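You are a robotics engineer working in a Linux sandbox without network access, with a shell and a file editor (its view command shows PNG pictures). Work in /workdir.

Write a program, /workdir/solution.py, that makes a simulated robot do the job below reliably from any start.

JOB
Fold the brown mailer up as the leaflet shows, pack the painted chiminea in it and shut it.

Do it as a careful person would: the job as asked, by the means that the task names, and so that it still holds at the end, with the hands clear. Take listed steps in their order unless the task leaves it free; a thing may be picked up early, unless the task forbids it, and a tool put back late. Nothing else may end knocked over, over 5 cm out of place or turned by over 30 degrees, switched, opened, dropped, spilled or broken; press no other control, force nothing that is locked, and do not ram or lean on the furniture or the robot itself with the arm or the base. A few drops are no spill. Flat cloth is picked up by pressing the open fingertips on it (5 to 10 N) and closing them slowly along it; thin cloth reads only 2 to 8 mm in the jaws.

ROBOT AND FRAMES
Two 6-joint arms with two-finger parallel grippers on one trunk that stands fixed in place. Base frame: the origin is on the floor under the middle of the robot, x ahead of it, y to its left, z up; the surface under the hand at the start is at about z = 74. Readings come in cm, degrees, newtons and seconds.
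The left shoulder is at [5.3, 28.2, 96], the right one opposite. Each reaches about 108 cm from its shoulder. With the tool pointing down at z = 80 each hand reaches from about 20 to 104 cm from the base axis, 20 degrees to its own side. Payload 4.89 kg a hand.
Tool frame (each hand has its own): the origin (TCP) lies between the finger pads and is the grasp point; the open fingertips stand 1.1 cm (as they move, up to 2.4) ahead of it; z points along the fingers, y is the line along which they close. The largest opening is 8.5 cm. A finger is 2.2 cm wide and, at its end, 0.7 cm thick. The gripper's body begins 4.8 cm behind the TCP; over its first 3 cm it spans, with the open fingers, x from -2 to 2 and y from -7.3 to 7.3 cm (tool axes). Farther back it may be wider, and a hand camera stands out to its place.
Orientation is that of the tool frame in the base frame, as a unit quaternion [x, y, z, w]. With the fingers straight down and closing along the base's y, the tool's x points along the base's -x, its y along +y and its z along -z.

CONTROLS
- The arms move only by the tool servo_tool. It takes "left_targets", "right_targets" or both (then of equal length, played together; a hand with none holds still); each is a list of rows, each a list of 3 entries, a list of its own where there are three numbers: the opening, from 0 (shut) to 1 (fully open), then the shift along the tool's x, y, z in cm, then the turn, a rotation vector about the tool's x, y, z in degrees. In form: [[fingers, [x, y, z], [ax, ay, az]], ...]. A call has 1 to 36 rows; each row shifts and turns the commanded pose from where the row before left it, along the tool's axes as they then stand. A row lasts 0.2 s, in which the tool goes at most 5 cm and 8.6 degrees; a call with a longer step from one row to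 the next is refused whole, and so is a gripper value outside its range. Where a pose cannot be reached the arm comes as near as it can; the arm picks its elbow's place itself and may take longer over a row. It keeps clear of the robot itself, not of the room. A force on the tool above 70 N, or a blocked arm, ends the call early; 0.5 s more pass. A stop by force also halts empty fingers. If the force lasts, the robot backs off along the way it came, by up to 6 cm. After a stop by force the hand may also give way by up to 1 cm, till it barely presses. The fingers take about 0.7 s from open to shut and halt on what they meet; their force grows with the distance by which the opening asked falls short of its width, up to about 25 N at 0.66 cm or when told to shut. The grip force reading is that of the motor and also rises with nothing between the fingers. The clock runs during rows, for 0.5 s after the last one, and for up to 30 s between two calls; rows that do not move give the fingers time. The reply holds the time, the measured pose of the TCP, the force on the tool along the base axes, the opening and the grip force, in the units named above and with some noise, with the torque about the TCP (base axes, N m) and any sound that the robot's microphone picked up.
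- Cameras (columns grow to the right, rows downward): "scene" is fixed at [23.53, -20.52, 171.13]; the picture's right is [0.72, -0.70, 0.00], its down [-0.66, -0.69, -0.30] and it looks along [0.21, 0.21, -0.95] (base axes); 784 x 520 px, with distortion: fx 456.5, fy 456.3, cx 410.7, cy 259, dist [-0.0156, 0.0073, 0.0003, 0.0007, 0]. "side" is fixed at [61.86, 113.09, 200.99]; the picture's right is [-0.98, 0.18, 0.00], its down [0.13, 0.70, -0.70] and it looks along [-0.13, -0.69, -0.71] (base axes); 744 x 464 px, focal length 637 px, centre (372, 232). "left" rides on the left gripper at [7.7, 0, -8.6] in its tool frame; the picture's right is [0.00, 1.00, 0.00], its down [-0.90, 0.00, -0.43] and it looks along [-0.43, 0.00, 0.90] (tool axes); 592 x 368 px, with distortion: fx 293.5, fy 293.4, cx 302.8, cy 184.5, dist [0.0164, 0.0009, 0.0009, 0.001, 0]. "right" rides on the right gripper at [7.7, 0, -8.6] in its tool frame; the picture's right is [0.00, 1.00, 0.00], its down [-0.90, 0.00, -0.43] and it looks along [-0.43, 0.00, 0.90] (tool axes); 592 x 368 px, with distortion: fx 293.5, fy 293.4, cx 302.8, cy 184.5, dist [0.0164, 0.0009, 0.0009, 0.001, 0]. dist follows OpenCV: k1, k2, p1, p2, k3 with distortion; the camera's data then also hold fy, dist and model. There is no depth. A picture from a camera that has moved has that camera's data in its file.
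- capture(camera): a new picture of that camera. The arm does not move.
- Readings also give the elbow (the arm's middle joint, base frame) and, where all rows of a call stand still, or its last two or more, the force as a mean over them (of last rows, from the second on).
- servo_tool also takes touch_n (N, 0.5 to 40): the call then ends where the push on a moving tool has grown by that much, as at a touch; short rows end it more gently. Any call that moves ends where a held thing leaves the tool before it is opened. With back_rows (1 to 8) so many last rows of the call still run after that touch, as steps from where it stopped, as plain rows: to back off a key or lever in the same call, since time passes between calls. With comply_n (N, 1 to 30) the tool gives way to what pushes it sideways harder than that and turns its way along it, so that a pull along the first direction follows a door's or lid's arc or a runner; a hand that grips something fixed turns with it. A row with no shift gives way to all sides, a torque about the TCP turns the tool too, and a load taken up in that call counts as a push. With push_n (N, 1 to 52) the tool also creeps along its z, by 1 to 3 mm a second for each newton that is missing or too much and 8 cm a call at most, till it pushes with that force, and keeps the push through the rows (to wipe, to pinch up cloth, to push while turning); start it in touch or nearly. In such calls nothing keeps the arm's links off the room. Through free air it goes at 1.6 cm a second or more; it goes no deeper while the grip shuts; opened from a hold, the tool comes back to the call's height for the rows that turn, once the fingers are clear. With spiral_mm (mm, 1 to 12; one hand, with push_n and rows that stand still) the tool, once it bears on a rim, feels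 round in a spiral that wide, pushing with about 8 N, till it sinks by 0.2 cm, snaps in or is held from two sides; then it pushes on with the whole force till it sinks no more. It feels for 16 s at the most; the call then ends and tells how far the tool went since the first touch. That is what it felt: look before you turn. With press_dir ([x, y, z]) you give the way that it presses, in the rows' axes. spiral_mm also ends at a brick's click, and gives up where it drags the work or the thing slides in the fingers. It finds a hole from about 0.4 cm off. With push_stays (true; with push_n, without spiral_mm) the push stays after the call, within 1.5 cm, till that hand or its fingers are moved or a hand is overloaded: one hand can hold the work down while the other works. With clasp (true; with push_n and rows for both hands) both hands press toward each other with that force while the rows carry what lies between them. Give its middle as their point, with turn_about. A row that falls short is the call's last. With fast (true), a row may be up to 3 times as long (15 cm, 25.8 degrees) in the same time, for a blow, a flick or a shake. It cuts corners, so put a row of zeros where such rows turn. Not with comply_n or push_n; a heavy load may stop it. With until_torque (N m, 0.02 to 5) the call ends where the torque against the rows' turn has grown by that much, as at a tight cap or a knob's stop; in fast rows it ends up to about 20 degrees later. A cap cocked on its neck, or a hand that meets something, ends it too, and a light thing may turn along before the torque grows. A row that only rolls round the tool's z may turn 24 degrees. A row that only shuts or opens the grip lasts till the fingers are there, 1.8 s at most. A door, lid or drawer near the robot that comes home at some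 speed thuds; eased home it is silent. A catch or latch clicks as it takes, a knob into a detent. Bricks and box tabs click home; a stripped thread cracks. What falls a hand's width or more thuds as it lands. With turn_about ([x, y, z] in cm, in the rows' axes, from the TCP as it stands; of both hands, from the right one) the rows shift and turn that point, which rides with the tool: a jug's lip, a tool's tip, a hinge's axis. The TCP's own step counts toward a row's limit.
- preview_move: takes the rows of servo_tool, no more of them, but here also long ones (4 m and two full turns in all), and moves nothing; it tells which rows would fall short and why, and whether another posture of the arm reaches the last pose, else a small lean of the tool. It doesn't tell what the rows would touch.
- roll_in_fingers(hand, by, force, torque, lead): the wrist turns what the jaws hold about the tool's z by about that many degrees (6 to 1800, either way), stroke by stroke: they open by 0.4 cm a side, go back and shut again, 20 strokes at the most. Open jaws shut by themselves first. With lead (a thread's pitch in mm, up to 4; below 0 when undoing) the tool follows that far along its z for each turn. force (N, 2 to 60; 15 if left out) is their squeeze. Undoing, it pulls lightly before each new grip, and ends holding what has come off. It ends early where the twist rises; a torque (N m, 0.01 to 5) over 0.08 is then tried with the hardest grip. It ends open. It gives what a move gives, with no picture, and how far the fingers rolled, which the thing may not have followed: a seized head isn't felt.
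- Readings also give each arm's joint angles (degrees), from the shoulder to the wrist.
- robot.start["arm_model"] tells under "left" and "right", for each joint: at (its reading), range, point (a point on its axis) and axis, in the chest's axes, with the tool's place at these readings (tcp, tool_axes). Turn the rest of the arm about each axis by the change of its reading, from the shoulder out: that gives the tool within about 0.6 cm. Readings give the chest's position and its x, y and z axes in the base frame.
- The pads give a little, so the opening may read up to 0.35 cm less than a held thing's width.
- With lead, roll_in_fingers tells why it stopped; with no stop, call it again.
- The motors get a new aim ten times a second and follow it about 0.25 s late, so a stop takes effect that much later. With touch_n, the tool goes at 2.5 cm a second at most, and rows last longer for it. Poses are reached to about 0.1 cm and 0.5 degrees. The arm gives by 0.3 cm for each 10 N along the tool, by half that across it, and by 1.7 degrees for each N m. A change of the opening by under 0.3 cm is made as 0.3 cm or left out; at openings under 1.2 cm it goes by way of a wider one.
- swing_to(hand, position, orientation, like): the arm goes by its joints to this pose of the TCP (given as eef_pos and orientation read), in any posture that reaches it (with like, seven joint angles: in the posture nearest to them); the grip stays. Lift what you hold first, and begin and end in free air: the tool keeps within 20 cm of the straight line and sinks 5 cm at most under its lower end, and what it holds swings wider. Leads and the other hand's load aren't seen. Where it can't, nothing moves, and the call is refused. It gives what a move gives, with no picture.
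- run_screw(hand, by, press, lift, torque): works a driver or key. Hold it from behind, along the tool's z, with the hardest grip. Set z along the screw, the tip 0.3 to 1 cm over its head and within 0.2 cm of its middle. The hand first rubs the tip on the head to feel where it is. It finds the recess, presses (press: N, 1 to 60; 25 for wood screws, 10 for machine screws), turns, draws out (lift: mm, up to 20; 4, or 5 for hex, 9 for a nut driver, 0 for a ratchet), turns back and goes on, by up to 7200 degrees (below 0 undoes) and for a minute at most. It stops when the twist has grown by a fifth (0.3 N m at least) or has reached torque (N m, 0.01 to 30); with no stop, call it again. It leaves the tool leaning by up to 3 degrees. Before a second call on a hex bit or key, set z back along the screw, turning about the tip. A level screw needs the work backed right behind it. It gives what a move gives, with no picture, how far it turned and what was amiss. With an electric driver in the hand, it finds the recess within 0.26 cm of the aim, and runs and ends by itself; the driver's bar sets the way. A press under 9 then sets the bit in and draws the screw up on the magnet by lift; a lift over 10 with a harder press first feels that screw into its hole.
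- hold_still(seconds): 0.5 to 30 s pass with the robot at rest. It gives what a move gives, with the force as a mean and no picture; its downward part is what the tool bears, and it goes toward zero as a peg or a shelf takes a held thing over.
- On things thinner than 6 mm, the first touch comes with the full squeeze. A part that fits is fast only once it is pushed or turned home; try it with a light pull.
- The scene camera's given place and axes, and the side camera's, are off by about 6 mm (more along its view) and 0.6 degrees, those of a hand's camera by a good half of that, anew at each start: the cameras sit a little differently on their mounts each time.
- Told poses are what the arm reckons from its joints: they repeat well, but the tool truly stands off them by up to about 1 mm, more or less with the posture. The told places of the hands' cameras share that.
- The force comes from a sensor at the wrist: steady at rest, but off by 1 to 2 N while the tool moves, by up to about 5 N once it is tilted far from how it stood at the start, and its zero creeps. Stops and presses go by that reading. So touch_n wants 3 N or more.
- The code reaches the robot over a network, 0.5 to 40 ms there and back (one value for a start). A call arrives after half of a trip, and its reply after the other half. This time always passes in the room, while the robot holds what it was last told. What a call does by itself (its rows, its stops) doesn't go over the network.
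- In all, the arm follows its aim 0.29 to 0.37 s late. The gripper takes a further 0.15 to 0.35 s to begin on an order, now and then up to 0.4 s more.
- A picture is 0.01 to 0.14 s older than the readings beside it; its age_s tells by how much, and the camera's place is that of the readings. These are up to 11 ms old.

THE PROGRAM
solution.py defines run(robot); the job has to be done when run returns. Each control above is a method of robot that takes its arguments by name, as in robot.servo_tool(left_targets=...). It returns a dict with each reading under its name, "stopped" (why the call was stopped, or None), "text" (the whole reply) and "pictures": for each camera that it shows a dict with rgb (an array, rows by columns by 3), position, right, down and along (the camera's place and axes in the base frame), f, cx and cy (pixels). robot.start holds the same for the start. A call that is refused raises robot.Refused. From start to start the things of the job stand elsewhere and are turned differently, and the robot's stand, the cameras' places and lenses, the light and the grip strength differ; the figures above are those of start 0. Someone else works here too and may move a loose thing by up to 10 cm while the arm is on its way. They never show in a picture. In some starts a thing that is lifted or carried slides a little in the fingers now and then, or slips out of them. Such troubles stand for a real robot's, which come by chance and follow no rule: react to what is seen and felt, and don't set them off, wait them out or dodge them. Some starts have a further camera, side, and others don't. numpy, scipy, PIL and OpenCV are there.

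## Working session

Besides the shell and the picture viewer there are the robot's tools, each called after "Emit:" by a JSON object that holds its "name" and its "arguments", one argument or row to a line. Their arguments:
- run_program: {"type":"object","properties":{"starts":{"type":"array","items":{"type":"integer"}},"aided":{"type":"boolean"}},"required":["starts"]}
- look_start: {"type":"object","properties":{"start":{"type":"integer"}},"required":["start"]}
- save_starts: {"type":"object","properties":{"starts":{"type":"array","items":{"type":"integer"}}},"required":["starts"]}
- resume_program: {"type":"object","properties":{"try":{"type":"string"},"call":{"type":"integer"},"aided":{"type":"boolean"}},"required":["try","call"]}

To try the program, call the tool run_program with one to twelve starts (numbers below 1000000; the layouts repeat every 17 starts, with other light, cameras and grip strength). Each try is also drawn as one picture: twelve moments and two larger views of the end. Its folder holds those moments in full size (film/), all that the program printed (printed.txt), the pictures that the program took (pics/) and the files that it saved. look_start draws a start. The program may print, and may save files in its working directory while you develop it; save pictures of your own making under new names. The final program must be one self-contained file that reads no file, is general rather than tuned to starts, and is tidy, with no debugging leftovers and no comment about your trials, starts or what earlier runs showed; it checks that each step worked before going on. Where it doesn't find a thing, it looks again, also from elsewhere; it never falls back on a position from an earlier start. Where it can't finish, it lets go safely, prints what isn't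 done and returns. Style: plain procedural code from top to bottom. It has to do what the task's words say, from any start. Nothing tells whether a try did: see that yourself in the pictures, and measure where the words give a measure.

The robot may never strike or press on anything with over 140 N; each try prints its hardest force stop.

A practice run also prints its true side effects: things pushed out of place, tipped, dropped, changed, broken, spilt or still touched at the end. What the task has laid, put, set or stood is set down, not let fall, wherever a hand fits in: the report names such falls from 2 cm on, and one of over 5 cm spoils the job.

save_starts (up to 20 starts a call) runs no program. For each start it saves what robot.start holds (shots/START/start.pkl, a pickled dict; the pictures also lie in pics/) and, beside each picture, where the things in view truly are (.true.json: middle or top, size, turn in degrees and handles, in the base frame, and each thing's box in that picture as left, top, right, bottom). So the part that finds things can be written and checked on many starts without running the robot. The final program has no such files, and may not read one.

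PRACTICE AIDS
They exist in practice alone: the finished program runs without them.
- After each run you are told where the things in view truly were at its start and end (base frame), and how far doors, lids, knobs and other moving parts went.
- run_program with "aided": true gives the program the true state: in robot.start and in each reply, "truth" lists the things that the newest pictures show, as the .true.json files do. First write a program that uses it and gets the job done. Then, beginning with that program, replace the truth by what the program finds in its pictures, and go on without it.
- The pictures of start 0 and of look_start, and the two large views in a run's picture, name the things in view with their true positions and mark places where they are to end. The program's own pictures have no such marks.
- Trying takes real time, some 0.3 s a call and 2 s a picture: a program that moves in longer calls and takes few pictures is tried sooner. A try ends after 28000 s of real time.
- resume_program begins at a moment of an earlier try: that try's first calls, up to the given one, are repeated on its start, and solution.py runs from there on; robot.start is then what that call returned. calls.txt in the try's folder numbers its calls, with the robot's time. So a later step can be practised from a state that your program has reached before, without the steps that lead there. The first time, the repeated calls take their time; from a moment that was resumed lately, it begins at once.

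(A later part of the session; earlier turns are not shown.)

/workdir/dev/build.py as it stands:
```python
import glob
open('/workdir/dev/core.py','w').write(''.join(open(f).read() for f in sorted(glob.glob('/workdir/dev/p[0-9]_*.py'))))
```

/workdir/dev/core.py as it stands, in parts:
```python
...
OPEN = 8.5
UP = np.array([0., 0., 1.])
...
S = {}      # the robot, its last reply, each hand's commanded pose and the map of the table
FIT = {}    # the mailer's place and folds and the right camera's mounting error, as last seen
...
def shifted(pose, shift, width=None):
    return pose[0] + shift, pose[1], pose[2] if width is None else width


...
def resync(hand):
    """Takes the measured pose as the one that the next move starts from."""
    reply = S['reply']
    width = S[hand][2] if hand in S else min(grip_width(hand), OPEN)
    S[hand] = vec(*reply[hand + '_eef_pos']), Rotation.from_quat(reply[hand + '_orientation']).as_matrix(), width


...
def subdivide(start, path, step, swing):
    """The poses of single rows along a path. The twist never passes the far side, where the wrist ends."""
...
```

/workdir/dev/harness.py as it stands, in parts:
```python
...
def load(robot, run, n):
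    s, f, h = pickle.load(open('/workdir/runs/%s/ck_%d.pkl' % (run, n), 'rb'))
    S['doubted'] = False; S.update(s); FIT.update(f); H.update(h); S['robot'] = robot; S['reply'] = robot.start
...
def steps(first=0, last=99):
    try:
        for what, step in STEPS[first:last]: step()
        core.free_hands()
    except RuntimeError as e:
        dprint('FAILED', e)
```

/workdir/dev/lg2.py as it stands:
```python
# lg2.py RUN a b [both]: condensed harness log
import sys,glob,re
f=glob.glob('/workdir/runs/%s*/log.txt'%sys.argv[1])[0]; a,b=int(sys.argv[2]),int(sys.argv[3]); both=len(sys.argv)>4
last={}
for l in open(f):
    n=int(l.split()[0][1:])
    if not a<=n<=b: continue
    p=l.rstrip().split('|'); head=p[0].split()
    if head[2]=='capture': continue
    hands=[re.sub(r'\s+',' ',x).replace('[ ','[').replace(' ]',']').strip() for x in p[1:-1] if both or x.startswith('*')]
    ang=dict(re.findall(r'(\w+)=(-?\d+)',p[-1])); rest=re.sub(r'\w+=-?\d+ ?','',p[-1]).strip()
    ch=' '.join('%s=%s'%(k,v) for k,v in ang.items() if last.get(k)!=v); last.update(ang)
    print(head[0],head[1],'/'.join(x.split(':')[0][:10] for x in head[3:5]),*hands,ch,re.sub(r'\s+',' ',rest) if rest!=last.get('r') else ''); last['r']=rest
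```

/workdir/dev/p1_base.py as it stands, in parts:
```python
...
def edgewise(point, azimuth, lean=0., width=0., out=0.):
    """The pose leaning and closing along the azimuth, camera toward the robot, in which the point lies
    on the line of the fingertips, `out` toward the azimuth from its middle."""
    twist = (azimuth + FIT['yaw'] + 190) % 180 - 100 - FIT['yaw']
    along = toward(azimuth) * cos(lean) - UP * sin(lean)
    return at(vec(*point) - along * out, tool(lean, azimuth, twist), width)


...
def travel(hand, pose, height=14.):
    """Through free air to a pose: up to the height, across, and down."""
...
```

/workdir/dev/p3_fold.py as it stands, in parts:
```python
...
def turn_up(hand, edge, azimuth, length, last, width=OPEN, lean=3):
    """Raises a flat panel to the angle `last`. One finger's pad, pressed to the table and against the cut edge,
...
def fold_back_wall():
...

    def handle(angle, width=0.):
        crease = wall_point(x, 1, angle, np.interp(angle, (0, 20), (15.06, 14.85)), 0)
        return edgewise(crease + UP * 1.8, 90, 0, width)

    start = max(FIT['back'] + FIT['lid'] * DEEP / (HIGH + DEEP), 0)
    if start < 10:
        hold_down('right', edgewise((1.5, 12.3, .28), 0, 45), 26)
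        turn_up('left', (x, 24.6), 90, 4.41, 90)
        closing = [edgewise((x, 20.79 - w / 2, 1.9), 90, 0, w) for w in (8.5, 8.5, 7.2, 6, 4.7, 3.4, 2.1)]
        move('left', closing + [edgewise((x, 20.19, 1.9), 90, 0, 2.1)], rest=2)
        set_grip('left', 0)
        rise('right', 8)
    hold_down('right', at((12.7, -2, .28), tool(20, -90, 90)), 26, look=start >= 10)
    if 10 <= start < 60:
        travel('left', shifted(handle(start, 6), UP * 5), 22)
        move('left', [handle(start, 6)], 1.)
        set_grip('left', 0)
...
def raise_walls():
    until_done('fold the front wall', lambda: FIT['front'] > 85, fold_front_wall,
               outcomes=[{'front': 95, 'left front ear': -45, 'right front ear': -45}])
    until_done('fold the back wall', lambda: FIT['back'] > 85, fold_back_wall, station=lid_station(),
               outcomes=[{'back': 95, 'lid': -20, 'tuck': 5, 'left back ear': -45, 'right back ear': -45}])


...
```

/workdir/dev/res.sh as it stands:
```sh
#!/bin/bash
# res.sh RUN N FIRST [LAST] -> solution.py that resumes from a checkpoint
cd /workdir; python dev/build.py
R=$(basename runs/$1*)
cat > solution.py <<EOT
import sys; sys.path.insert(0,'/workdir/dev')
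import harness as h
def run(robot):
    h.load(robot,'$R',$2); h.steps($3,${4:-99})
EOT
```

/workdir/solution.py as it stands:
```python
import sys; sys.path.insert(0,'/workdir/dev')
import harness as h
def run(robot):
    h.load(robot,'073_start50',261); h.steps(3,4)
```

Emit:
{"name": "resume_program", "arguments": {
  "try": "073_start50",
  "call": 261,
  "aided": true
}}

```text
start 50: the program ran to its end; ended at 778 s after 80 calls; force stops 0; side effects: none; picture: runs/077_start50/film.png
truly, at the start (base frame, cm): brown mailer middle [30.9, 16.0, 74.1], turned -79.0 degrees; painted chiminea middle [38.6, -10.2, 75.3], turned -70.0 degrees; brown mailer inside top [31.3, 16.1, 74.3], turned -79.0 degrees; mailer leaflet middle [70.3, 26.6, 87.3], turned -94.0 degrees; brown mailer left lid wing middle [44.3, 27.7, 74.1], turned to 0.0 degrees (shut 90.0, open 0.0); brown mailer tuck flap middle [52.9, 20.2, 74.1], turned to -0.0 degrees (shut 90.0, open 0.0); brown mailer right lid wing middle [47.6, 10.0, 74.1], turned to 0.0 degrees (shut 90.0, open 0.0); brown mailer left back ear middle [36.4, 27.5, 74.1], turned to 0.0 degrees (shut 90.0, open 0.0); brown mailer lid middle [45.9, 18.9, 74.1], turned to -0.0 degrees (shut 90.0, open 0.0); brown mailer right back ear middle [40.2, 7.4, 74.1], turned to 0.0 degrees (shut 90.0, open 0.0); brown mailer right inner wall middle [33.9, -0.3, 74.1], turned to 0.0 degrees (shut 90.0, open 0.0); brown mailer right wall top middle [33.4, 2.5, 74.1], turned to -0.0 degrees (shut 90.0, open 0.0); brown mailer left inner wall middle [27.8, 32.3, 74.1], turned to -0.0 degrees (shut 90.0, open 0.0); brown mailer back wall middle [38.5, 17.5, 74.1], turned to -0.0 degrees (shut 90.0, open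 0.0); brown mailer left wall top middle [28.3, 29.6, 74.1], turned to -0.0 degrees (shut 90.0, open 0.0); drive roller middle [48.1, -44.5, 76.2], turned 179.0 degrees
truly, at the end (base frame, cm): brown mailer middle [46.4, 10.1, 74.1], turned -90.0 degrees; painted chiminea middle [36.3, -17.0, 75.3], turned -72.0 degrees; brown mailer inside top [46.8, 10.1, 74.3], turned -90.0 degrees; brown mailer right lid wing middle [53.5, 1.0, 83.9], turned to -0.9 degrees (shut 90.0, open 0.0); brown mailer right wall top middle [46.3, 2.0, 79.2], turned to 93.1 degrees (shut 90.0, open 0.0); brown mailer right outer wall middle [46.3, 1.7, 76.7], turned to 89.4 degrees (shut 90.0, open 0.0); brown mailer right front ear middle [43.4, 2.1, 76.6], turned to 89.4 degrees (shut 90.0, open 0.0); cap block middle [30.0, -38.0, 75.5], turned -90.0 degrees; brown mailer right inner wall middle [46.3, 2.4, 76.7], turned to 86.1 degrees (shut 90.0, open 0.0); brown mailer right back ear middle [49.3, 2.0, 76.6], turned to 89.4 degrees (shut 90.0, open 0.0); idle roller middle [41.1, -43.5, 76.2], turned -179.0 degrees; brown mailer left lid wing middle [53.6, 19.0, 84.0], turned to 0.2 degrees (shut 90.0, open 0.0); drive roller middle [48.1, -44.5, 76.2], turned 179.0 degrees; roller rest middle [44.5, -43.5, 74.6], turned -90.0 degrees; brown mailer left wall top middle [46.5, 18.1, 79.2], turned to 91.9 degrees (shut 90.0, open 0.0); brown mailer tuck flap middle [56.1, 10.0, 90.6], turned to 4.7 degrees (shut 90.0, open 0.0)
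truly, parts that move: brown mailer left lid wing turns from 90 (shut) to 0 (open) degrees: 0 at the start, 0 to 0.2 on the way, 0.2 at the end; brown mailer tuck flap turns from 90 (shut) to 0 (open) degrees: -0 at the start, -0 to 4.8 on the way, 4.7 at the end; brown mailer right lid wing turns from 90 (shut) to 0 (open) degrees: 0 at the start, -1.1 to 0 on the way, -0.9 at the end; brown mailer left back ear turns from 90 (shut) to 0 (open) degrees: 0 at the start, 0 to 95.1 on the way, 89.4 at the end; brown mailer lid turns from 90 (shut) to 0 (open) degrees: -0 at the start, -21.7 to -0 on the way, -21.7 at the end; brown mailer right back ear turns from 90 (shut) to 0 (open) degrees: 0 at the start, 0 to 89.9 on the way, 89.4 at the end; brown mailer right inner wall turns from 90 (shut) to 0 (open) degrees: 0 at the start, 0 to 110.5 on the way, 86.1 at the end; brown mailer right wall top turns from 90 (shut) to 0 (open) degrees: -0 at the start, -0 to 97.6 on the way, 93.1 at the end
```

```bash
cd /workdir && cat runs/077_start50/dev.txt | cut -c1-200; python dev/lg2.py 077 260 300
```

```text
   confirm 264 left hold_floor share 0.77 shift 0.25 looked 101
   #282 ['go:934', 'press_side_wall:947'] heard: click
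291 t=675 lock the right wall (46.4 9.9 -89.9) sh0.96 err [-0.13 -0.16] -0.1 F=89/89 B=89/89 L=-21/-22 Lfe=92/94 Ro=90/89 Rt=91/93 Ri=88/86 Fmax 26
   confirm 293 right hold_floor share 0.84 shift 0.04 looked 111
   #318 ['go:934', 'press_side_wall:938'] stopped in row 5 (left hand): the held thing left the tool; the commanded pose is now the measured one
   #331 ['go:934', 'press_side_wall:947'] heard: click
340 t=774 lock the left wall (46.6 9.9 -90.5) sh0.95 err [-0.16 -0.17] 0.5 F=90/89 B=89/89 L=-21/-22 Lo=90/89 Lt=91/92 Li=88/87 Fmax 40
#262 t=612 go_aside/hold_floor *r [29.99 -4.36 22.9] F[0.5 -0.8 0.1] w8.51 Rfe=89 Rbe=88 Ro=51 Rt=54 Ri=64 box [-0.1 -0.2] 0 t0
#263 t=616 travel/hold_down *l [-1.45 -1.35 6.75] F[1.8 1.7 -0.7] w0.00 F=87 B=86 L=-22 T=5 Lfe=94 Lbe=95 
#265 t=620 feel_for/hold_down *l [-1.55 -1.3 1.43] F[1.1 0.9 -0.4] w0.00  
#266 t=622 feel_for/hold_down *l [-1.56 -1.26 0.75] F[1.6 1.6 -0.4] w0.00  box [-0.1 -0.2] 0 t0 stopped in row 8 (left hand): the force on the too
#267 t=624 keep_press/hold_down *l [-1.52 -1.24 0.72] F[0.9 -2.3 18.6] w0.00  box [-0.1 -0.2] 0 t0
#268 t=627 travel/roll_side_ *r [15.84 -0.03 7.99] F[0.8 -0.4 0.1] w6.51  
#269 t=631 roll_side_/fold_side_ *r [6.38 0.04 4.85] F[1.2 0.1 -0.8] w4.83 Rbe=89 Ro=84 box [-0.1 -0.1] 0 t0
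#270 t=634 roll_side_/fold_side_ *r [7.31 0.01 1.92] F[0.1 -0.5 1.3] w2.37 Rfe=90 Rbe=90 Ro=88 Rt=76 Ri=83 
#271 t=635 go/press_side *r [7.23 0.03 1.51] F[-0.6 -1.3 0.7] w2.69 Rfe=89 Rbe=89 Rt=73 Ri=85 
#272 t=636 go/press_side *r [7.36 0.01 1.49] F[-1.3 -0.6 0.3] w2.28 Ri=89 
#273 t=638 go/press_side *r [7.6 0.01 1.43] F[-1.1 -1. 1.1] w1.89 Ro=89 Rt=76 Ri=92 
#274 t=640 go/press_side *r [7.66 -0. 1.44] F[-3.8 -1.1 0.3] w1.47 Rt=73 Ri=99 
#275 t=641 go/press_side *r [7.91 -0. 1.49] F[-3.9 -0.1 0.2] w0.92 Rfe=90 Rbe=90 Ro=90 Rt=70 Ri=110 box [-0. -0.1] 0 t0
#276 t=643 go/press_side *r [7.25 -0.02 2.04] F[0.1 -0.6 -0.1] w2.65 Rfe=89 Rbe=89 Rt=75 Ri=104 
#277 t=646 go/press_side *r [7.18 3.4 3.06] F[-0.4 0.5 3.2] w2.65  
#278 t=647 go/press_side *r [7.6 3.39 2.55] F[-0.7 0.7 3.] w1.84 Rt=76 Ri=102 
#279 t=649 go/press_side *r [7.59 3.46 1.89] F[-0.5 0.8 2.6] w1.84 Rt=77 
#280 t=651 go/press_side *r [7.93 3.43 1.93] F[-0.9 1.2 3.4] w0.97 Rt=78 
#281 t=652 go/press_side *r [7.92 3.44 1.91] F[-1.6 1.2 20.2] w0.97 Rt=79 
#282 t=653 go/press_side *r [7.94 3.44 1.9] F[1.5 1.3 26.] w0.97 Rt=80 Ri=100 
#283 t=655 go/press_side *r [7.87 3.31 1.44] F[-0.3 -0.1 26.5] w1.31 F=89 B=89 Rfe=90 Rbe=90 Rt=94 Ri=86 
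#284 t=656 press_side/fold_side_ *r [7.77 3.41 2.58] F[-0.4 0.8 2.9] w2.53 Rfe=89 Rbe=89 Ro=89 Rt=93 
#285 t=658 fold_side_/until_done *r [7.76 0.93 7.99] F[-0.5 -0.2 1.4] w2.53  
#286 t=661 go_aside/fold_side_ *r [30.01 -4.37 21.59] F[0.6 -1.3 0.1] w2.53  
#287 t=666 go_aside/fold_side_ *l [-35.97 -4.09 20.93] F[0.7 0.9 -0.4] w0.00  box [-0.1 -0.1] 0 t0
#288 t=670 travel/photograph *r [-10.67 -2.68 28.85] F[-0.1 -0.8 0.2] w8.51  
#290 t=675 travel/photograph *r [10.64 -2.93 29.08] F[-0. -0.6 -0.3] w8.51  
#292 t=678 travel/hold_down *r [1.51 -1.26 6.84] F[0.6 -0.8 0.2] w0.00  box [-0.2 -0.2] 0 t0
#294 t=682 feel_for/hold_down *r [1.46 -1.27 1.51] F[0.6 -1.3 0.7] w0.00  
#295 t=684 feel_for/hold_down *r [1.49 -1.27 0.78] F[0.8 -1.3 0.9] w0.00  box [-0.2 -0.2] 0 t0 stopped in row 7 (right hand): the force on the to
#296 t=686 keep_press/hold_down *r [1.46 -1.29 0.71] F[3.1 -5. 17.5] w0.00  box [-0.2 -0.2] 0 t0
#297 t=688 travel/turn_up *l [-17.09 -0.05 1.5] F[0.8 1.4 -0.6] w6.39  
#298 t=691 feel_for/turn_up *l [-17.03 -0. 0.29] F[0.6 0.9 -0.3] w6.39  box [-0.2 -0.2] 0 t0 stopped in row 10 (left hand): the force on the to
#299 t=692 turn_up/roll_side_ *l [-16.72 0.01 0.24] F[0.1 0.8 0.7] w6.39  box [-0.2 -0.2] 0 t0
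#300 t=693 turn_up/roll_side_ *l [-16.57 0.03 0.24] F[-0.5 0.9 1.4] w6.44  
```

```bash
cd /workdir && dev/res.sh 073_start49 339 5
```

```text
(no output)
```

Emit:
{"name": "resume_program", "arguments": {
  "try": "073_start49",
  "call": 339,
  "aided": true
}}

```text
start 49: the program ran to its end; ended at 939 s after 55 calls; force stops 0; side effects: none; picture: runs/078_start49/film.png
truly, at the start (base frame, cm): brown mailer middle [41.5, 6.8, 74.1], turned -158.0 degrees; painted chiminea middle [54.7, -22.8, 75.3], turned -36.0 degrees; brown mailer inside top [41.7, 6.4, 74.3], turned -158.0 degrees; brown mailer left inner wall middle [56.9, 12.9, 74.1], turned to -0.0 degrees (shut 90.0, open 0.0); brown mailer left front ear middle [48.2, 17.6, 74.1], turned to -0.0 degrees (shut 90.0, open 0.0); brown mailer left wall top middle [54.3, 11.9, 74.1], turned to -0.0 degrees (shut 90.0, open 0.0); brown mailer left outer wall middle [51.6, 10.8, 74.1], turned to -0.0 degrees (shut 90.0, open 0.0); drive roller middle [53.1, -54.5, 76.2], turned 179.0 degrees; mailer leaflet middle [77.1, 0.3, 87.3], turned -91.0 degrees; brown mailer left back ear middle [53.8, 3.6, 74.1], turned to 0.0 degrees (shut 90.0, open 0.0); roller rest middle [49.5, -53.5, 74.6], turned -90.0 degrees; brown mailer front wall middle [38.7, 13.9, 74.1], turned to 0.0 degrees (shut 90.0, open 0.0); brown mailer tuck flap middle [49.9, -14.0, 74.1], turned to -0.0 degrees (shut 90.0, open 0.0); brown mailer left lid wing middle [55.6, -4.1, 74.1], turned to 0.0 degrees (shut 90.0, open 0.0)
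truly, at the end (base frame, cm): brown mailer middle [47.2, 10.1, 74.1], turned -87.0 degrees; painted chiminea middle [46.3, 9.9, 75.6], turned 4.0 degrees; brown mailer inside top [47.6, 10.1, 74.3], turned -87.0 degrees; brown mailer right wall top middle [47.7, 2.1, 79.3], turned to 90.4 degrees (shut 90.0, open 0.0); brown mailer right front ear middle [44.7, 1.9, 76.6], turned to 89.4 degrees (shut 90.0, open 0.0); brown mailer right outer wall middle [47.7, 1.7, 76.7], turned to 89.4 degrees (shut 90.0, open 0.0); brown mailer right inner wall middle [47.6, 2.4, 76.8], turned to 88.8 degrees (shut 90.0, open 0.0); brown mailer right lid wing middle [47.7, 3.0, 77.2], turned to 94.8 degrees (shut 90.0, open 0.0); brown mailer right back ear middle [50.5, 2.2, 76.5], turned to 89.4 degrees (shut 90.0, open 0.0); brown mailer left wall top middle [46.7, 18.1, 79.2], turned to 91.7 degrees (shut 90.0, open 0.0); brown mailer left outer wall middle [46.7, 18.4, 76.7], turned to 89.4 degrees (shut 90.0, open 0.0); brown mailer left front ear middle [43.8, 17.9, 76.6], turned to 89.4 degrees (shut 90.0, open 0.0); brown mailer left inner wall middle [46.7, 17.7, 76.8], turned to 87.5 degrees (shut 90.0, open 0.0); brown mailer lid middle [47.2, 10.1, 79.0], turned to 91.5 degrees (shut 90.0, open 0.0); brown mailer left lid wing middle [46.8, 17.2, 77.2], turned to 92.6 degrees (shut 90.0, open 0.0); brown mailer left back ear middle [49.6, 18.2, 76.5], turned to 89.4 degrees (shut 90.0, open 0.0)
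truly, parts that move: brown mailer left inner wall turns from 90 (shut) to 0 (open) degrees: -0 at the start, -0 to 139.8 on the way, 87.5 at the end; brown mailer left front ear turns from 90 (shut) to 0 (open) degrees: -0 at the start, -76.6 to 164.5 on the way, 89.4 at the end; brown mailer left wall top turns from 90 (shut) to 0 (open) degrees: -0 at the start, -0.2 to 93.2 on the way, 91.7 at the end; brown mailer left outer wall turns from 90 (shut) to 0 (open) degrees: -0 at the start, -0 to 90.7 on the way, 89.4 at the end; brown mailer left back ear turns from 90 (shut) to 0 (open) degrees: 0 at the start, -78.6 to 168.4 on the way, 89.4 at the end; brown mailer front wall turns from 90 (shut) to 0 (open) degrees: 0 at the start, 0 to 160.3 on the way, 89.4 at the end; brown mailer tuck flap turns from 90 (shut) to 0 (open) degrees: -0 at the start, -36.4 to 117.1 on the way, 88 at the end; brown mailer left lid wing turns from 90 (shut) to 0 (open) degrees: 0 at the start, 0 to 164 on the way, 92.6 at the end
```

```bash
cd /workdir && cat runs/078_start49/dev.txt | cut -c1-200; python dev/lg2.py 078 340 400 both
```

```text
   confirm 342 left hold_left_wall share 0.88 shift 0.57 looked 219
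   confirm 347 right fold_tuck_flap share 0.91 shift 0.07 looked 107
357 t=844 fold the tuck flap (47.5 10.2 -86.6) sh0.99 err [ 0.2  -0.12] 0.6 F=91/90 B=90/90 L=-14/-15 T=51/53 Rw=99/95 Fmax 14
   confirm 360 left hold_left_wall share 0.82 shift 0.53 looked 229
391 t=928 shut the lid (47.3 10.3 -86.2) sh0.99 err [ 0.18 -0.09] -0.8 F=91/89 B=90/91 L=92/92 T=84/88 Rw=99/95 Fmax 15
#340 t=798 go_aside/fold_tuck_ l [-36.3 -3.23 21.58] F[0.2 0.1 0.5] w0.00 *r [29.67 -7.07 23.01] F[0.5 -0.2 -0.1] w8.51 L=-12 Lfe=89 Lw=93 Lo=89 Lt=92 Li=87 Rfe=89 Rbe=89 Rw=95 Ro=89 Rt=91 Ri=89 box [ 0.1 -0.1] 0 t0
#341 t=800 travel/hold_down *l [-8.84 -1.05 10.93] F[0.1 1.6 1.9] w2.59 r [29.67 -7.06 23.01] F[0. -0.2 0.] w8.51 F=90 B=90 Lbe=89 
#343 t=804 feel_for/hold_down *l [-8.75 -1.05 5.48] F[0.5 1.3 2.2] w2.59 r [29.66 -7.07 23.01] F[0.1 -0.2 0.] w8.51  
#344 t=806 feel_for/hold_down *l [-8.78 -0.99 4.28] F[0.6 1.3 2.6] w2.59 r [29.66 -7.06 23.01] F[-0.1 0. 0.] w8.51  box [ 0.1 -0.1] 0 t0 stopped in row 11 (left hand): the force on the to
#345 t=808 keep_press/hold_down *l [-8.78 -0.99 4.16] F[-0. -1. 11.3] w2.75 r [29.67 -7.09 23.02] F[0. -0.1 -0.] w8.51 Lfe=90 Lbe=90 Lo=90 box [ 0.1 -0.1] 0 t0
#346 t=812 travel/take_lid l [-8.8 -0.97 4.17] F[-0.4 -0.9 14.2] w2.75 *r [2.51 7.24 22.15] F[0.2 -0.5 0.2] w4.99  
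#348 t=814 take_lid/fold_tuck_ l [-8.8 -0.97 4.17] F[-0.4 -0.9 14.] w2.75 *r [2.46 7.49 16.71] F[0.5 -0.4 0.3] w4.00  
#349 t=816 set_grip/take_lid l [-8.79 -0.96 4.17] F[-0.6 -0.9 14.2] w2.75 *r [2.46 7.45 16.62] F[0.6 -0.5 0.4] w0.29  box [ 0.1 -0. ] 0 t0
#350 t=822 fold_tuck_/until_done l [-8.75 -0.89 4.18] F[1.3 2.2 14.] w2.75 *r [2.51 7.51 14.84] F[-5.7 1.8 4.2] w0.29 B=88 L=-21 T=102 Lfe=89 Lbe=89 Lo=89 Rt=90 box [0.2 0.1] 1 t0
#351 t=827 fold_tuck_/until_done l [-8.77 -0.9 4.18] F[0.5 1.7 14.] w2.75 *r [2.48 3.2 20.26] F[-1. 0.7 -0.4] w3.01 B=90 L=-15 T=53 box [0.1 0.1] 0 t0
#352 t=828 fold_tuck_/until_done l [-8.77 -0.9 4.18] F[0.5 1.6 14.] w2.75 *r [2.43 1.22 27.2] F[-1.3 0.6 -0.3] w3.01  
#353 t=831 go_aside/fold_tuck_ *l [-35.9 -3.41 21.67] F[0. -0.5 0.6] w2.59 r [2.42 1.24 27.2] F[-1.4 0.7 -0.3] w3.01  box [0.1 0.1] 1 t0
#354 t=838 travel/photograph l [-35.91 -3.39 21.66] F[1. -0.4 0.5] w2.59 *r [-10.78 -2.22 28.98] F[0.1 -0.7 -0.1] w8.48  
#356 t=844 travel/photograph l [-35.91 -3.39 21.66] F[0.4 -0.3 0.1] w2.59 *r [10.58 -3.51 29.02] F[0.1 -0.4 -0.] w8.48  
#358 t=848 go_aside/shut_lid l [-35.87 -3.48 21.66] F[-0.2 0. 0.4] w2.59 *r [29.53 -7.24 22.83] F[0.1 -0.4 -0.1] w8.48  box [ 0.2 -0.1] 1 t0
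#359 t=851 travel/hold_down *l [-8.84 -1.12 10.9] F[0.1 1.2 1.9] w2.59 r [29.53 -7.24 22.83] F[-0.1 -0.2 0.1] w8.48  
#361 t=854 feel_for/hold_down *l [-8.78 -0.92 5.5] F[0.1 0.7 1.9] w2.59 r [29.53 -7.24 22.84] F[-0.3 0. 0.] w8.48  
#362 t=857 feel_for/hold_down *l [-8.8 -0.92 4.27] F[0.4 1.5 3.5] w2.59 r [29.52 -7.24 22.83] F[-0.2 0. 0.2] w8.48  box [ 0.2 -0.1] 1 t0 stopped in row 11 (left hand): the force on the to
#363 t=859 keep_press/hold_down *l [-8.82 -0.93 4.15] F[0.1 -0.3 11.4] w2.75 r [29.53 -7.26 22.84] F[-0.2 -0.1 0.1] w8.48  box [ 0.2 -0.1] 1 t0
#364 t=863 travel/bring_lid_ l [-8.82 -0.92 4.16] F[0.6 -0.8 13.1] w2.75 *r [-0.03 4.66 22.67] F[0.2 -0.6 0.1] w8.19  box [ 0.2 -0.1] 0 t0
#365 t=866 bring_lid_/shut_lid l [-8.82 -0.91 4.16] F[0.8 -1. 13.2] w2.75 *r [-0. -1.88 12.94] F[0.6 0.1 2.6] w8.24 B=92 L=31 
#366 t=867 bring_lid_/shut_lid l [-8.81 -0.9 4.16] F[0.7 -1. 13.9] w2.75 *r [0.04 -0.86 12.2] F[1.1 -0.3 2.4] w5.84 T=55 box [ 0.2 -0.2] 0 t0
#367 t=869 bring_lid_/shut_lid l [-8.81 -0.9 4.16] F[0.6 -1. 13.6] w2.75 *r [-0.03 -1.08 11.83] F[0.8 -0.2 1.4] w5.47 L=33 T=64 
#368 t=871 bring_lid_/shut_lid l [-8.82 -0.89 4.14] F[0.5 -0.8 14.1] w2.80 *r [0.03 -1.52 11.15] F[0.1 -1.1 1.9] w5.15 L=39 T=71 
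#369 t=873 bring_lid_/shut_lid l [-8.82 -0.89 4.14] F[0.5 -0.7 13.7] w2.75 *r [0.02 -1.84 10.4] F[1.1 -1.7 2.6] w4.88 L=43 T=82 
#370 t=874 bring_lid_/shut_lid l [-8.83 -0.88 4.14] F[0.4 -0.8 15.] w2.75 *r [0.03 -2. 9.74] F[0.3 -2.3 3.1] w4.64 L=47 T=91 
#371 t=876 bring_lid_/shut_lid l [-8.85 -0.85 4.15] F[0.5 -0.5 14.9] w2.75 *r [-0.01 -2.09 9.14] F[0.2 -3. 3.2] w4.29 B=91 L=51 T=101 box [ 0.2 -0.1] 0 t0
#372 t=877 bring_lid_/shut_lid l [-8.85 -0.85 4.15] F[0.5 -0.2 14.8] w2.75 *r [-0.01 -2.16 8.63] F[0.8 -3.6 3.4] w3.84 L=55 T=109 
#373 t=879 bring_lid_/shut_lid l [-8.85 -0.84 4.15] F[0.5 -0. 14.8] w2.75 *r [-0.02 -2.16 8.32] F[0.3 -3.3 3.2] w3.52 B=90 L=58 T=115 
#374 t=880 bring_lid_/shut_lid l [-8.86 -0.83 4.15] F[0.5 0.3 14.7] w2.75 *r [-0.03 -2.31 7.73] F[-0.3 -3.2 3.4] w3.55 L=62 T=116 
#375 t=881 bring_lid_/shut_lid l [-8.86 -0.83 4.15] F[0.5 0.5 14.6] w2.75 *r [-0. -2.4 7.21] F[-0.5 -3. 2.8] w3.55 L=66 T=117 
#376 t=882 bring_lid_/shut_lid l [-8.86 -0.82 4.15] F[0.5 0.4 14.8] w2.75 *r [-0.01 -2.53 6.84] F[-1.6 -0.7 2.8] w3.60 L=69 T=116 
#377 t=884 bring_lid_/shut_lid l [-8.86 -0.82 4.15] F[0.3 0.3 14.9] w2.75 *r [0.02 -3.33 6.41] F[-0.2 1.7 2.] w5.52 L=68 T=102 
#378 t=887 go_aside/bring_lid_ *l [-35.97 -3.38 21.62] F[-0.5 -0.7 0.6] w2.59 r [0.01 -3.34 6.38] F[-1. 0.4 2.2] w5.52 B=91 L=69 
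#379 t=889 shut_lid/until_done l [-35.97 -3.37 21.61] F[0.5 -0.7 0.4] w2.59 *r [-0.02 -4.12 6.33] F[-1.4 -0.1 3.2] w6.56 L=71 box [ 0.1 -0.3] 0 t0
#380 t=890 shut_lid/until_done l [-35.97 -3.36 21.61] F[0.5 -0.7 0.4] w2.59 *r [-0.03 -4.38 6.14] F[-0.4 -0.3 2.6] w6.53 L=78 T=99 
#381 t=892 shut_lid/until_done l [-35.96 -3.37 21.61] F[0.5 -0.7 0.4] w2.59 *r [0.01 -4.5 5.82] F[0.1 -1.4 2.4] w6.53 L=83 T=95 
#382 t=894 shut_lid/until_done l [-35.97 -3.36 21.61] F[0.5 -0.8 0.4] w2.59 *r [-0. -4.51 5.53] F[-0.2 -0.7 2.6] w6.53 L=88 T=91 
#383 t=895 shut_lid/until_done l [-35.96 -3.37 21.61] F[0.5 -0.7 0.4] w2.59 *r [0.01 -4.48 5.18] F[0.7 -1. 4.] w6.53 L=92 T=88 
#384 t=910 until_done/shut_maile l [-35.96 -3.37 21.61] F[0.4 -0.8 0.4] w2.59 r [0. -4.48 5.18] F[0.5 -0.9 4.2] w6.53 F=89 Li=88 
#385 t=913 shut_lid/until_done l [-35.97 -3.36 21.61] F[0.4 -0.8 0.3] w2.59 *r [0.07 -4.57 13.03] F[0.3 -0.8 -0.2] w6.53  
#386 t=920 travel/photograph l [-35.97 -3.36 21.61] F[0.4 -0.5 0.4] w2.59 *r [-10.72 -2.21 28.96] F[0.1 -0.4 0.1] w8.51  
#388 t=925 travel/photograph l [-35.96 -3.38 21.62] F[-0.1 -0.2 0.2] w2.59 *r [10.48 -3.52 29.01] F[0.1 -0.6 0.] w8.51  
#390 t=928 travel/photograph l [-35.94 -3.38 21.62] F[-0.2 -0.1 0.3] w2.59 *r [20.03 -4.65 16.37] F[0.2 1.1 -0.1] w8.51  
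#392 t=932 set_grip/free_hands l [-35.86 -2.92 21.62] F[-0.2 -0.1 0.4] w2.59 *r [20.1 -4.61 16.37] F[-0.1 1.2 -0.2] w8.51  box [ 0.2 -0.1] -1 t0
#393 t=934 free_hands/steps l [-35.86 -2.92 21.62] F[-0.4 -0.3 0.4] w2.59 *r [23.16 -5.44 22.11] F[-0.2 0.7 -0.5] w8.51  
#394 t=939 go_aside/free_hands l [-35.87 -2.92 21.62] F[-0.1 -0.1 0.2] w2.59 *r [29.62 -7.26 22.96] F[0.1 -0.5 -0.1] w8.51  
```

```bash
cd /workdir && grep -n "chim\|hover" runs/071_start36/dev.txt | cut -c1-160; echo; for d in runs/07[123]*; do echo $d $(grep -c "moved.*chiminea" $d/dev.txt) $(grep -m1 "chim " $d/dev.txt | cut -c1-40); done
```

```text
3:   chim 14 [ 38.33 -18.03] 10 err [-0.13 -0.07] 0 tilt 0
4:   chim 16 [ 38.31 -18.01] 10 err [-0.11 -0.09] 0 tilt 0
5:   moved 20 painted chiminea [38.1, -18.0, 75.3] -> [55.3, -28.6, 76.4] -78.0 0
6:   moved 21 painted chiminea [55.3, -28.6, 76.4] -> [55.3, -28.5, 75.3] -78.0 0
7:   chim 25 [ 55.45 -28.37] 11 err [-0.15 -0.13] 1 tilt 0
24:   chim 283 [ 55.42 -28.36] 11 err [-0.12 -0.14] 1 tilt 0
25:   chim 285 [ 55.42 -28.32] 11 err [-0.12 -0.18] 1 tilt 0
26:   moved 286 painted chiminea [55.3, -28.5, 75.3] -> [56.6, -23.0, 75.3] -81.0 0
27:>> 287 While trying to pack the chiminea: the fingers met something over the chiminea
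28:294 t=710 pack the chiminea (46.5 10.1 -93.0) sh0.98 err [ 0.09 -0.07] -0.0 F=91/90 B=89/89 L=-20/-21 Rt=91/86 Ri=88/93 Fmax 2
29:   chim 298 [ 56.61 -22.54] 4 err [-0.11 -0.16] 0 tilt 0
30:   chim 300 [ 56.65 -22.55] 4 err [-0.15 -0.15] 0 tilt 0
31:   moved 304 painted chiminea [56.5, -22.6, 75.3] -> [46.0, 10.0, 76.8] -2.0 0
32:   moved 305 painted chiminea [46.0, 10.0, 76.8] -> [46.0, 10.0, 75.6] -2.0 0
33:312 t=750 pack the chiminea (46.5 10.1 -92.9) sh0.99 err [ 0.09 -0.02] -0.1 F=92/90 B=88/89 L=-20/-21 Rt=91/86 Ri=88/93 Fmax 2
34:   chim 314 [46.12 10.13] 88 err [-0.12 -0.13] 0 tilt 0

runs/071_start34 4 chim 14 [ 35.26 -16.68] 107 err [ 0.0
runs/071_start35 4 chim 14 [ 49.21 -11.01] 36 err [-0.01
runs/071_start36 5 chim 14 [ 38.33 -18.03] 10 err [-0.13
runs/071_start37 4 chim 13 [ 65.46 -10.62] 48 err [ 0.24
runs/071_start38 4 chim 14 [36.01 -4.41] -85 err [0.29 0
runs/071_start39 4 chim 14 [47.92 -3.88] 209 err [-0.02
runs/072_start40 2 chim 13 [ 55.38 -24.75] 263 err [ 0.0
runs/072_start41 4 chim 14 [ 50.06 -14.81] 62 err [ 0.14
runs/072_start42 3 chim 14 [ 46.17 -10.85] 48 err [0.03
runs/072_start43 4 chim 14 [40.92 -7.14] 36 err [-0.12
runs/072_start44 4 chim 14 [47.28 -5.3 ] 14 err [ 0.02 -
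runs/072_start45 4 chim 13 [ 44.7 -29.52] 30 err [-0.1
runs/073_start46 8 chim 14 [69.89 -6.07] 97 err [ 0.21 -
runs/073_start47 6 chim 14 [ 52.33 -17.04] 99 err [ 0.07
runs/073_start48 3 chim 13 [ 63.68 -22.41] 156 err [0.02
runs/073_start49 7 chim 13 [ 54.94 -22.65] 53 err [-0.24
runs/073_start50 2 chim 14 [ 38.77 -10.26] 19 err [-0.17
runs/073_start56 4 chim 14 [48. -3.74] 209 err [-0.1
```

```bash
cd /workdir && cp dev/core.py old/core_078.py && cat >> dev/harness.py <<'EOF'
def inject_slips(caller, shares, width=3.):
    """The next carrying moves made by `caller` end after these shares of their path, with the fingers opened."""
    _move, shares = core.move, list(shares)
    def move(hand, path, *a, **k):
        if shares and k.get('carrying') and sys._getframe(1).f_code.co_name == caller:
            poses = subdivide(S[hand], path, 3., 8.); w = S[hand][2]
            _move(hand, poses[:max(int(len(poses) * shares.pop(0)), 1)])
            _move(hand, [shifted(S[hand], 0, width)], rest=6); _move(hand, [shifted(S[hand], UP * 3)], rest=2); _move(hand, [shifted(S[hand], 0, w)], rest=5); resync(hand)
            raise RuntimeError('injected slip')
        return _move(hand, path, *a, **k)
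    core.move = move
EOF
python dev/build.py; cat > solution.py <<'EOF'
import sys; sys.path.insert(0,'/workdir/dev')
import harness as h, core
def run(robot):
    h.load(robot,'073_start49',68); h.inject_slips('fold_back_wall',[.13,.4,.9]); h.steps(1,2)
EOF
```

```text
(no output)
```

Emit:
{"name": "resume_program", "arguments": {
  "try": "073_start49",
  "call": 68,
  "aided": true
}}

```text
start 49: the program ran to its end; ended at 849 s after 393 calls; force stops 0; side effects: none; picture: runs/079_start49/film.png
truly, at the start (base frame, cm): brown mailer middle [41.5, 6.8, 74.1], turned -158.0 degrees; painted chiminea middle [54.7, -22.8, 75.3], turned -36.0 degrees; brown mailer inside top [41.7, 6.4, 74.3], turned -158.0 degrees; brown mailer left inner wall middle [56.9, 12.9, 74.1], turned to -0.0 degrees (shut 90.0, open 0.0); brown mailer left front ear middle [48.2, 17.6, 74.1], turned to -0.0 degrees (shut 90.0, open 0.0); brown mailer left wall top middle [54.3, 11.9, 74.1], turned to -0.0 degrees (shut 90.0, open 0.0); brown mailer left outer wall middle [51.6, 10.8, 74.1], turned to -0.0 degrees (shut 90.0, open 0.0); drive roller middle [53.1, -54.5, 76.2], turned 179.0 degrees; mailer leaflet middle [77.1, 0.3, 87.3], turned -91.0 degrees; brown mailer left back ear middle [53.8, 3.6, 74.1], turned to 0.0 degrees (shut 90.0, open 0.0); roller rest middle [49.5, -53.5, 74.6], turned -90.0 degrees; brown mailer front wall middle [38.7, 13.9, 74.1], turned to 0.0 degrees (shut 90.0, open 0.0); brown mailer tuck flap middle [49.9, -14.0, 74.1], turned to -0.0 degrees (shut 90.0, open 0.0); brown mailer left lid wing middle [55.6, -4.1, 74.1], turned to 0.0 degrees (shut 90.0, open 0.0)
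truly, at the end (base frame, cm): brown mailer middle [39.5, 9.1, 74.2], turned -89.0 degrees; painted chiminea middle [54.7, -22.8, 75.3], turned -36.0 degrees; brown mailer inside top [39.9, 9.1, 74.3], turned -89.0 degrees; brown mailer right front ear middle [33.0, -0.6, 76.6], turned to -43.1 degrees (shut 90.0, open 0.0); brown mailer front wall middle [34.4, 9.0, 76.7], turned to 89.8 degrees (shut 90.0, open 0.0); brown mailer right outer wall middle [39.7, -1.8, 74.2], turned to 0.0 degrees (shut 90.0, open 0.0); brown mailer right wall top middle [39.7, -4.7, 74.2], turned to 0.8 degrees (shut 90.0, open 0.0); brown mailer right inner wall middle [39.7, -7.5, 74.2], turned to -0.0 degrees (shut 90.0, open 0.0); brown mailer left inner wall middle [39.3, 25.6, 74.2], turned to -0.0 degrees (shut 90.0, open 0.0); brown mailer right back ear middle [47.2, -1.1, 74.2], turned to 0.5 degrees (shut 90.0, open 0.0); brown mailer left wall top middle [39.3, 22.8, 74.2], turned to -0.0 degrees (shut 90.0, open 0.0); brown mailer back wall middle [47.2, 9.2, 74.2], turned to -0.1 degrees (shut 90.0, open 0.0); brown mailer left front ear middle [32.7, 18.6, 76.6], turned to -43.1 degrees (shut 90.0, open 0.0); brown mailer left outer wall middle [39.4, 20.0, 74.2], turned to 0.1 degrees (shut 90.0, open 0.0); brown mailer right lid wing middle [55.0, 0.2, 74.2], turned to 0.7 degrees (shut 90.0, open 0.0); brown mailer left back ear middle [46.9, 19.4, 74.2], turned to 0.4 degrees (shut 90.0, open 0.0)
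truly, parts that move: brown mailer left inner wall turns from 90 (shut) to 0 (open) degrees: -0 at the start, -0 to -0 on the way, -0 at the end; brown mailer left front ear turns from 90 (shut) to 0 (open) degrees: -0 at the start, -76.6 to -0 on the way, -43.1 at the end; brown mailer left wall top turns from 90 (shut) to 0 (open) degrees: -0 at the start, -0 to -0 on the way, -0 at the end; brown mailer left outer wall turns from 90 (shut) to 0 (open) degrees: -0 at the start, -0 to 0.5 on the way, 0.1 at the end; brown mailer left back ear turns from 90 (shut) to 0 (open) degrees: 0 at the start, 0 to 0.4 on the way, 0.4 at the end; brown mailer front wall turns from 90 (shut) to 0 (open) degrees: 0 at the start, 0 to 160.3 on the way, 89.8 at the end; brown mailer tuck flap turns from 90 (shut) to 0 (open) degrees: -0 at the start, -0 to 89.5 on the way, 51.8 at the end; brown mailer left lid wing turns from 90 (shut) to 0 (open) degrees: 0 at the start, 0 to 0.4 on the way, 0.4 at the end
While trying to fold the back wall: injected slip
While trying to fold the back wall: the edge of the card did not come up
While trying to fold the back wall: the edge of the card did not come up
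While trying to fold the back wall: the edge of the card did not come up
While trying to fold the back wall: the edge of the card did not come up
FAILED could not fold the back wall
```

```bash
cd /workdir && cat runs/079_start49/dev.txt | cut -c1-200
```

```text
   confirm 70 right fold_back_wall share 0.81 shift 0.31 looked 107
>> 101 While trying to fold the back wall: injected slip
109 t=239 fold the back wall (39.5 9.6 -88.9) sh0.95 err [ 0.24 -0.15] -0.1 F=90/90 B=0/-0 L=3/0 T=11/52 Lbe=-0/0 Rbe=-1/0 Fmax 27
   confirm 111 right fold_back_wall share 0.70 shift 0.36 looked 105
>> 188 While trying to fold the back wall: the edge of the card did not come up
197 t=390 fold the back wall (39.6 9.6 -89.0) sh0.98 err [ 0.25 -0.2 ] -0.2 F=90/90 B=0/-0 L=0/0 T=51/52 Lbe=0/0 Rbe=-0/0 Fmax 25
   confirm 199 right fold_back_wall share 0.93 shift 0.33 looked 101
>> 276 While trying to fold the back wall: the edge of the card did not come up
285 t=544 fold the back wall (39.6 9.4 -89.0) sh0.98 err [ 0.22 -0.22] -0.1 F=90/90 B=1/-0 L=-1/0 T=49/52 Lbe=-0/0 Rbe=-0/0 Fmax 28
   confirm 287 right fold_back_wall share 0.95 shift 0.28 looked 109
>> 364 While trying to fold the back wall: the edge of the card did not come up
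373 t=696 fold the back wall (39.6 9.4 -89.1) sh0.98 err [ 0.23 -0.17] -0.2 F=90/90 B=1/-0 L=-1/0 T=47/52 Lbe=-0/0 Rbe=-0/0 Fmax 26
   confirm 375 right fold_back_wall share 0.96 shift 0.33 looked 101
>> 452 While trying to fold the back wall: the edge of the card did not come up
461 t=849 fold the back wall (39.7 9.3 -89.1) sh0.98 err [ 0.23 -0.21] -0.1 F=90/90 B=1/-0 L=-1/0 T=46/52 Lbe=0/0 Rbe=-0/0 Fmax 27
>> 461 FAILED could not fold the back wall
```

```bash
cd /workdir && python - <<'EOF'
def sub(path, old, new):
    s=open(path).read(); assert s.count(old)==1,(path,old,s.count(old)); open(path,'w').write(s.replace(old,new))
sub('dev/p3_fold.py','''        turn_up('left', (x, 24.6), 90, 4.41, 90)
''','''        if FIT['tuck'] < 25:
            turn_up('left', (x, 24.6), 90, 4.41, 90)
        else:
            travel('left', edgewise((x, 25.5, 1.2), 90, 0, OPEN, OPEN / 2))
''')
sub('dev/p3_fold.py',''''right back ear': -45}])''',''''right back ear': -45},
                         {'back': 0, 'tuck': 50}, {'back': 35, 'lid': -5, 'tuck': 40}])''')
EOF
python dev/build.py; cat > solution.py <<'EOF'
import sys; sys.path.insert(0,'/workdir/dev')
import harness as h, core
def run(robot):
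    h.load(robot,'073_start49',68); h.inject_slips('fold_back_wall',[.13,.4,.9]); h.steps(1,2)
EOF
```

```text
(no output)
```

Emit:
{"name": "resume_program", "arguments": {
  "try": "073_start49",
  "call": 68,
  "aided": true
}}

```text
start 49: the program ran to its end; ended at 461 s after 120 calls; force stops 0; side effects: none; picture: runs/080_start49/film.png
truly, at the start (base frame, cm): brown mailer middle [41.5, 6.8, 74.1], turned -158.0 degrees; painted chiminea middle [54.7, -22.8, 75.3], turned -36.0 degrees; brown mailer inside top [41.7, 6.4, 74.3], turned -158.0 degrees; brown mailer left inner wall middle [56.9, 12.9, 74.1], turned to -0.0 degrees (shut 90.0, open 0.0); brown mailer left front ear middle [48.2, 17.6, 74.1], turned to -0.0 degrees (shut 90.0, open 0.0); brown mailer left wall top middle [54.3, 11.9, 74.1], turned to -0.0 degrees (shut 90.0, open 0.0); brown mailer left outer wall middle [51.6, 10.8, 74.1], turned to -0.0 degrees (shut 90.0, open 0.0); drive roller middle [53.1, -54.5, 76.2], turned 179.0 degrees; mailer leaflet middle [77.1, 0.3, 87.3], turned -91.0 degrees; brown mailer left back ear middle [53.8, 3.6, 74.1], turned to 0.0 degrees (shut 90.0, open 0.0); roller rest middle [49.5, -53.5, 74.6], turned -90.0 degrees; brown mailer front wall middle [38.7, 13.9, 74.1], turned to 0.0 degrees (shut 90.0, open 0.0); brown mailer tuck flap middle [49.9, -14.0, 74.1], turned to -0.0 degrees (shut 90.0, open 0.0); brown mailer left lid wing middle [55.6, -4.1, 74.1], turned to 0.0 degrees (shut 90.0, open 0.0)
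truly, at the end (base frame, cm): brown mailer middle [39.4, 9.6, 74.2], turned -88.0 degrees; painted chiminea middle [54.7, -22.8, 75.3], turned -36.0 degrees; brown mailer inside top [39.8, 9.6, 74.3], turned -88.0 degrees; brown mailer right lid wing middle [45.9, 0.8, 84.1], turned to -1.3 degrees (shut 90.0, open 0.0); brown mailer right inner wall middle [40.1, -7.0, 74.2], turned to -0.0 degrees (shut 90.0, open 0.0); brown mailer right wall top middle [40.0, -4.2, 74.2], turned to 1.3 degrees (shut 90.0, open 0.0); brown mailer right back ear middle [46.3, 0.3, 76.7], turned to -44.5 degrees (shut 90.0, open 0.0); brown mailer left lid wing middle [45.1, 18.9, 84.1], turned to 0.3 degrees (shut 90.0, open 0.0); brown mailer right outer wall middle [39.9, -1.3, 74.2], turned to -0.0 degrees (shut 90.0, open 0.0); brown mailer right front ear middle [33.2, -0.3, 76.6], turned to -43.4 degrees (shut 90.0, open 0.0); brown mailer left inner wall middle [38.7, 26.2, 74.2], turned to -0.0 degrees (shut 90.0, open 0.0); brown mailer tuck flap middle [47.3, 9.9, 91.0], turned to 5.0 degrees (shut 90.0, open 0.0); brown mailer left wall top middle [38.9, 23.4, 74.2], turned to -0.0 degrees (shut 90.0, open 0.0); brown mailer lid middle [45.5, 9.8, 84.0], turned to -21.9 degrees (shut 90.0, open 0.0); brown mailer left back ear middle [45.5, 19.4, 76.7], turned to -44.5 degrees (shut 90.0, open 0.0); brown mailer left outer wall middle [39.0, 20.5, 74.2], turned to 0.0 degrees (shut 90.0, open 0.0)
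truly, parts that move: brown mailer left inner wall turns from 90 (shut) to 0 (open) degrees: -0 at the start, -0 to -0 on the way, -0 at the end; brown mailer left front ear turns from 90 (shut) to 0 (open) degrees: -0 at the start, -43.6 to -0 on the way, -43.4 at the end; brown mailer left wall top turns from 90 (shut) to 0 (open) degrees: -0 at the start, -0 to -0 on the way, -0 at the end; brown mailer left outer wall turns from 90 (shut) to 0 (open) degrees: -0 at the start, -0 to 0.5 on the way, 0 at the end; brown mailer left back ear turns from 90 (shut) to 0 (open) degrees: 0 at the start, -78.6 to 0.4 on the way, -44.5 at the end; brown mailer front wall turns from 90 (shut) to 0 (open) degrees: 0 at the start, 0 to 90 on the way, 89.9 at the end; brown mailer tuck flap turns from 90 (shut) to 0 (open) degrees: -0 at the start, -30.6 to 89.9 on the way, 5 at the end; brown mailer left lid wing turns from 90 (shut) to 0 (open) degrees: 0 at the start, 0 to 0.3 on the way, 0.3 at the end
While trying to fold the back wall: injected slip
While trying to fold the back wall: injected slip
While trying to fold the back wall: injected slip
```

```bash
cd /workdir && cat runs/080_start49/dev.txt | cut -c1-200
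```

```text
   confirm 70 right fold_back_wall share 0.83 shift 0.31 looked 108
>> 102 While trying to fold the back wall: injected slip
110 t=240 fold the back wall (39.6 9.7 -89.2) sh0.98 err [ 0.25 -0.17] -0.2 F=90/90 B=3/-0 L=-4/0 T=44/51 Lbe=-2/0 Rbe=-3/0 Fmax 27
   confirm 112 right fold_back_wall share 0.86 shift 0.33 looked 108
>> 127 While trying to fold the back wall: injected slip
135 t=305 fold the back wall (39.8 9.8 -89.0) sh0.97 err [ 0.26 -0.18] -0.2 F=90/90 B=10/10 L=-1/-1 T=49/52 Lbe=-0/0 Rbe=-1/0 Fmax 27
   confirm 137 right fold_back_wall share 0.79 shift 0.38 looked 95
>> 152 While trying to fold the back wall: injected slip
160 t=373 fold the back wall (39.9 9.7 -88.5) sh0.95 err [ 0.21 -0.21] -0.2 F=90/90 B=49/48 L=-1/1 T=6/6 Lbe=-0/0 Rbe=-2/0 Fmax 27
   confirm 162 right fold_back_wall share 0.87 shift 0.16 looked 178
187 t=454 fold the back wall (39.6 9.8 -87.4) sh0.98 err [ 0.17 -0.19] -0.2 F=90/90 B=95/96 L=-20/-22 T=4/5 Lbe=-45/-44 Rbe=-45/-44 Fmax 49
```

```bash
cd /workdir && cat > solution.py <<'EOF'
import sys; sys.path.insert(0,'/workdir/dev')
import harness as h, core
def run(robot):
    h.load(robot,'073_start49',280); h.inject_slips('carry_chiminea',[.3,.62,.8],5.); h.steps(4,5)
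EOF
```

```text
(no output)
```

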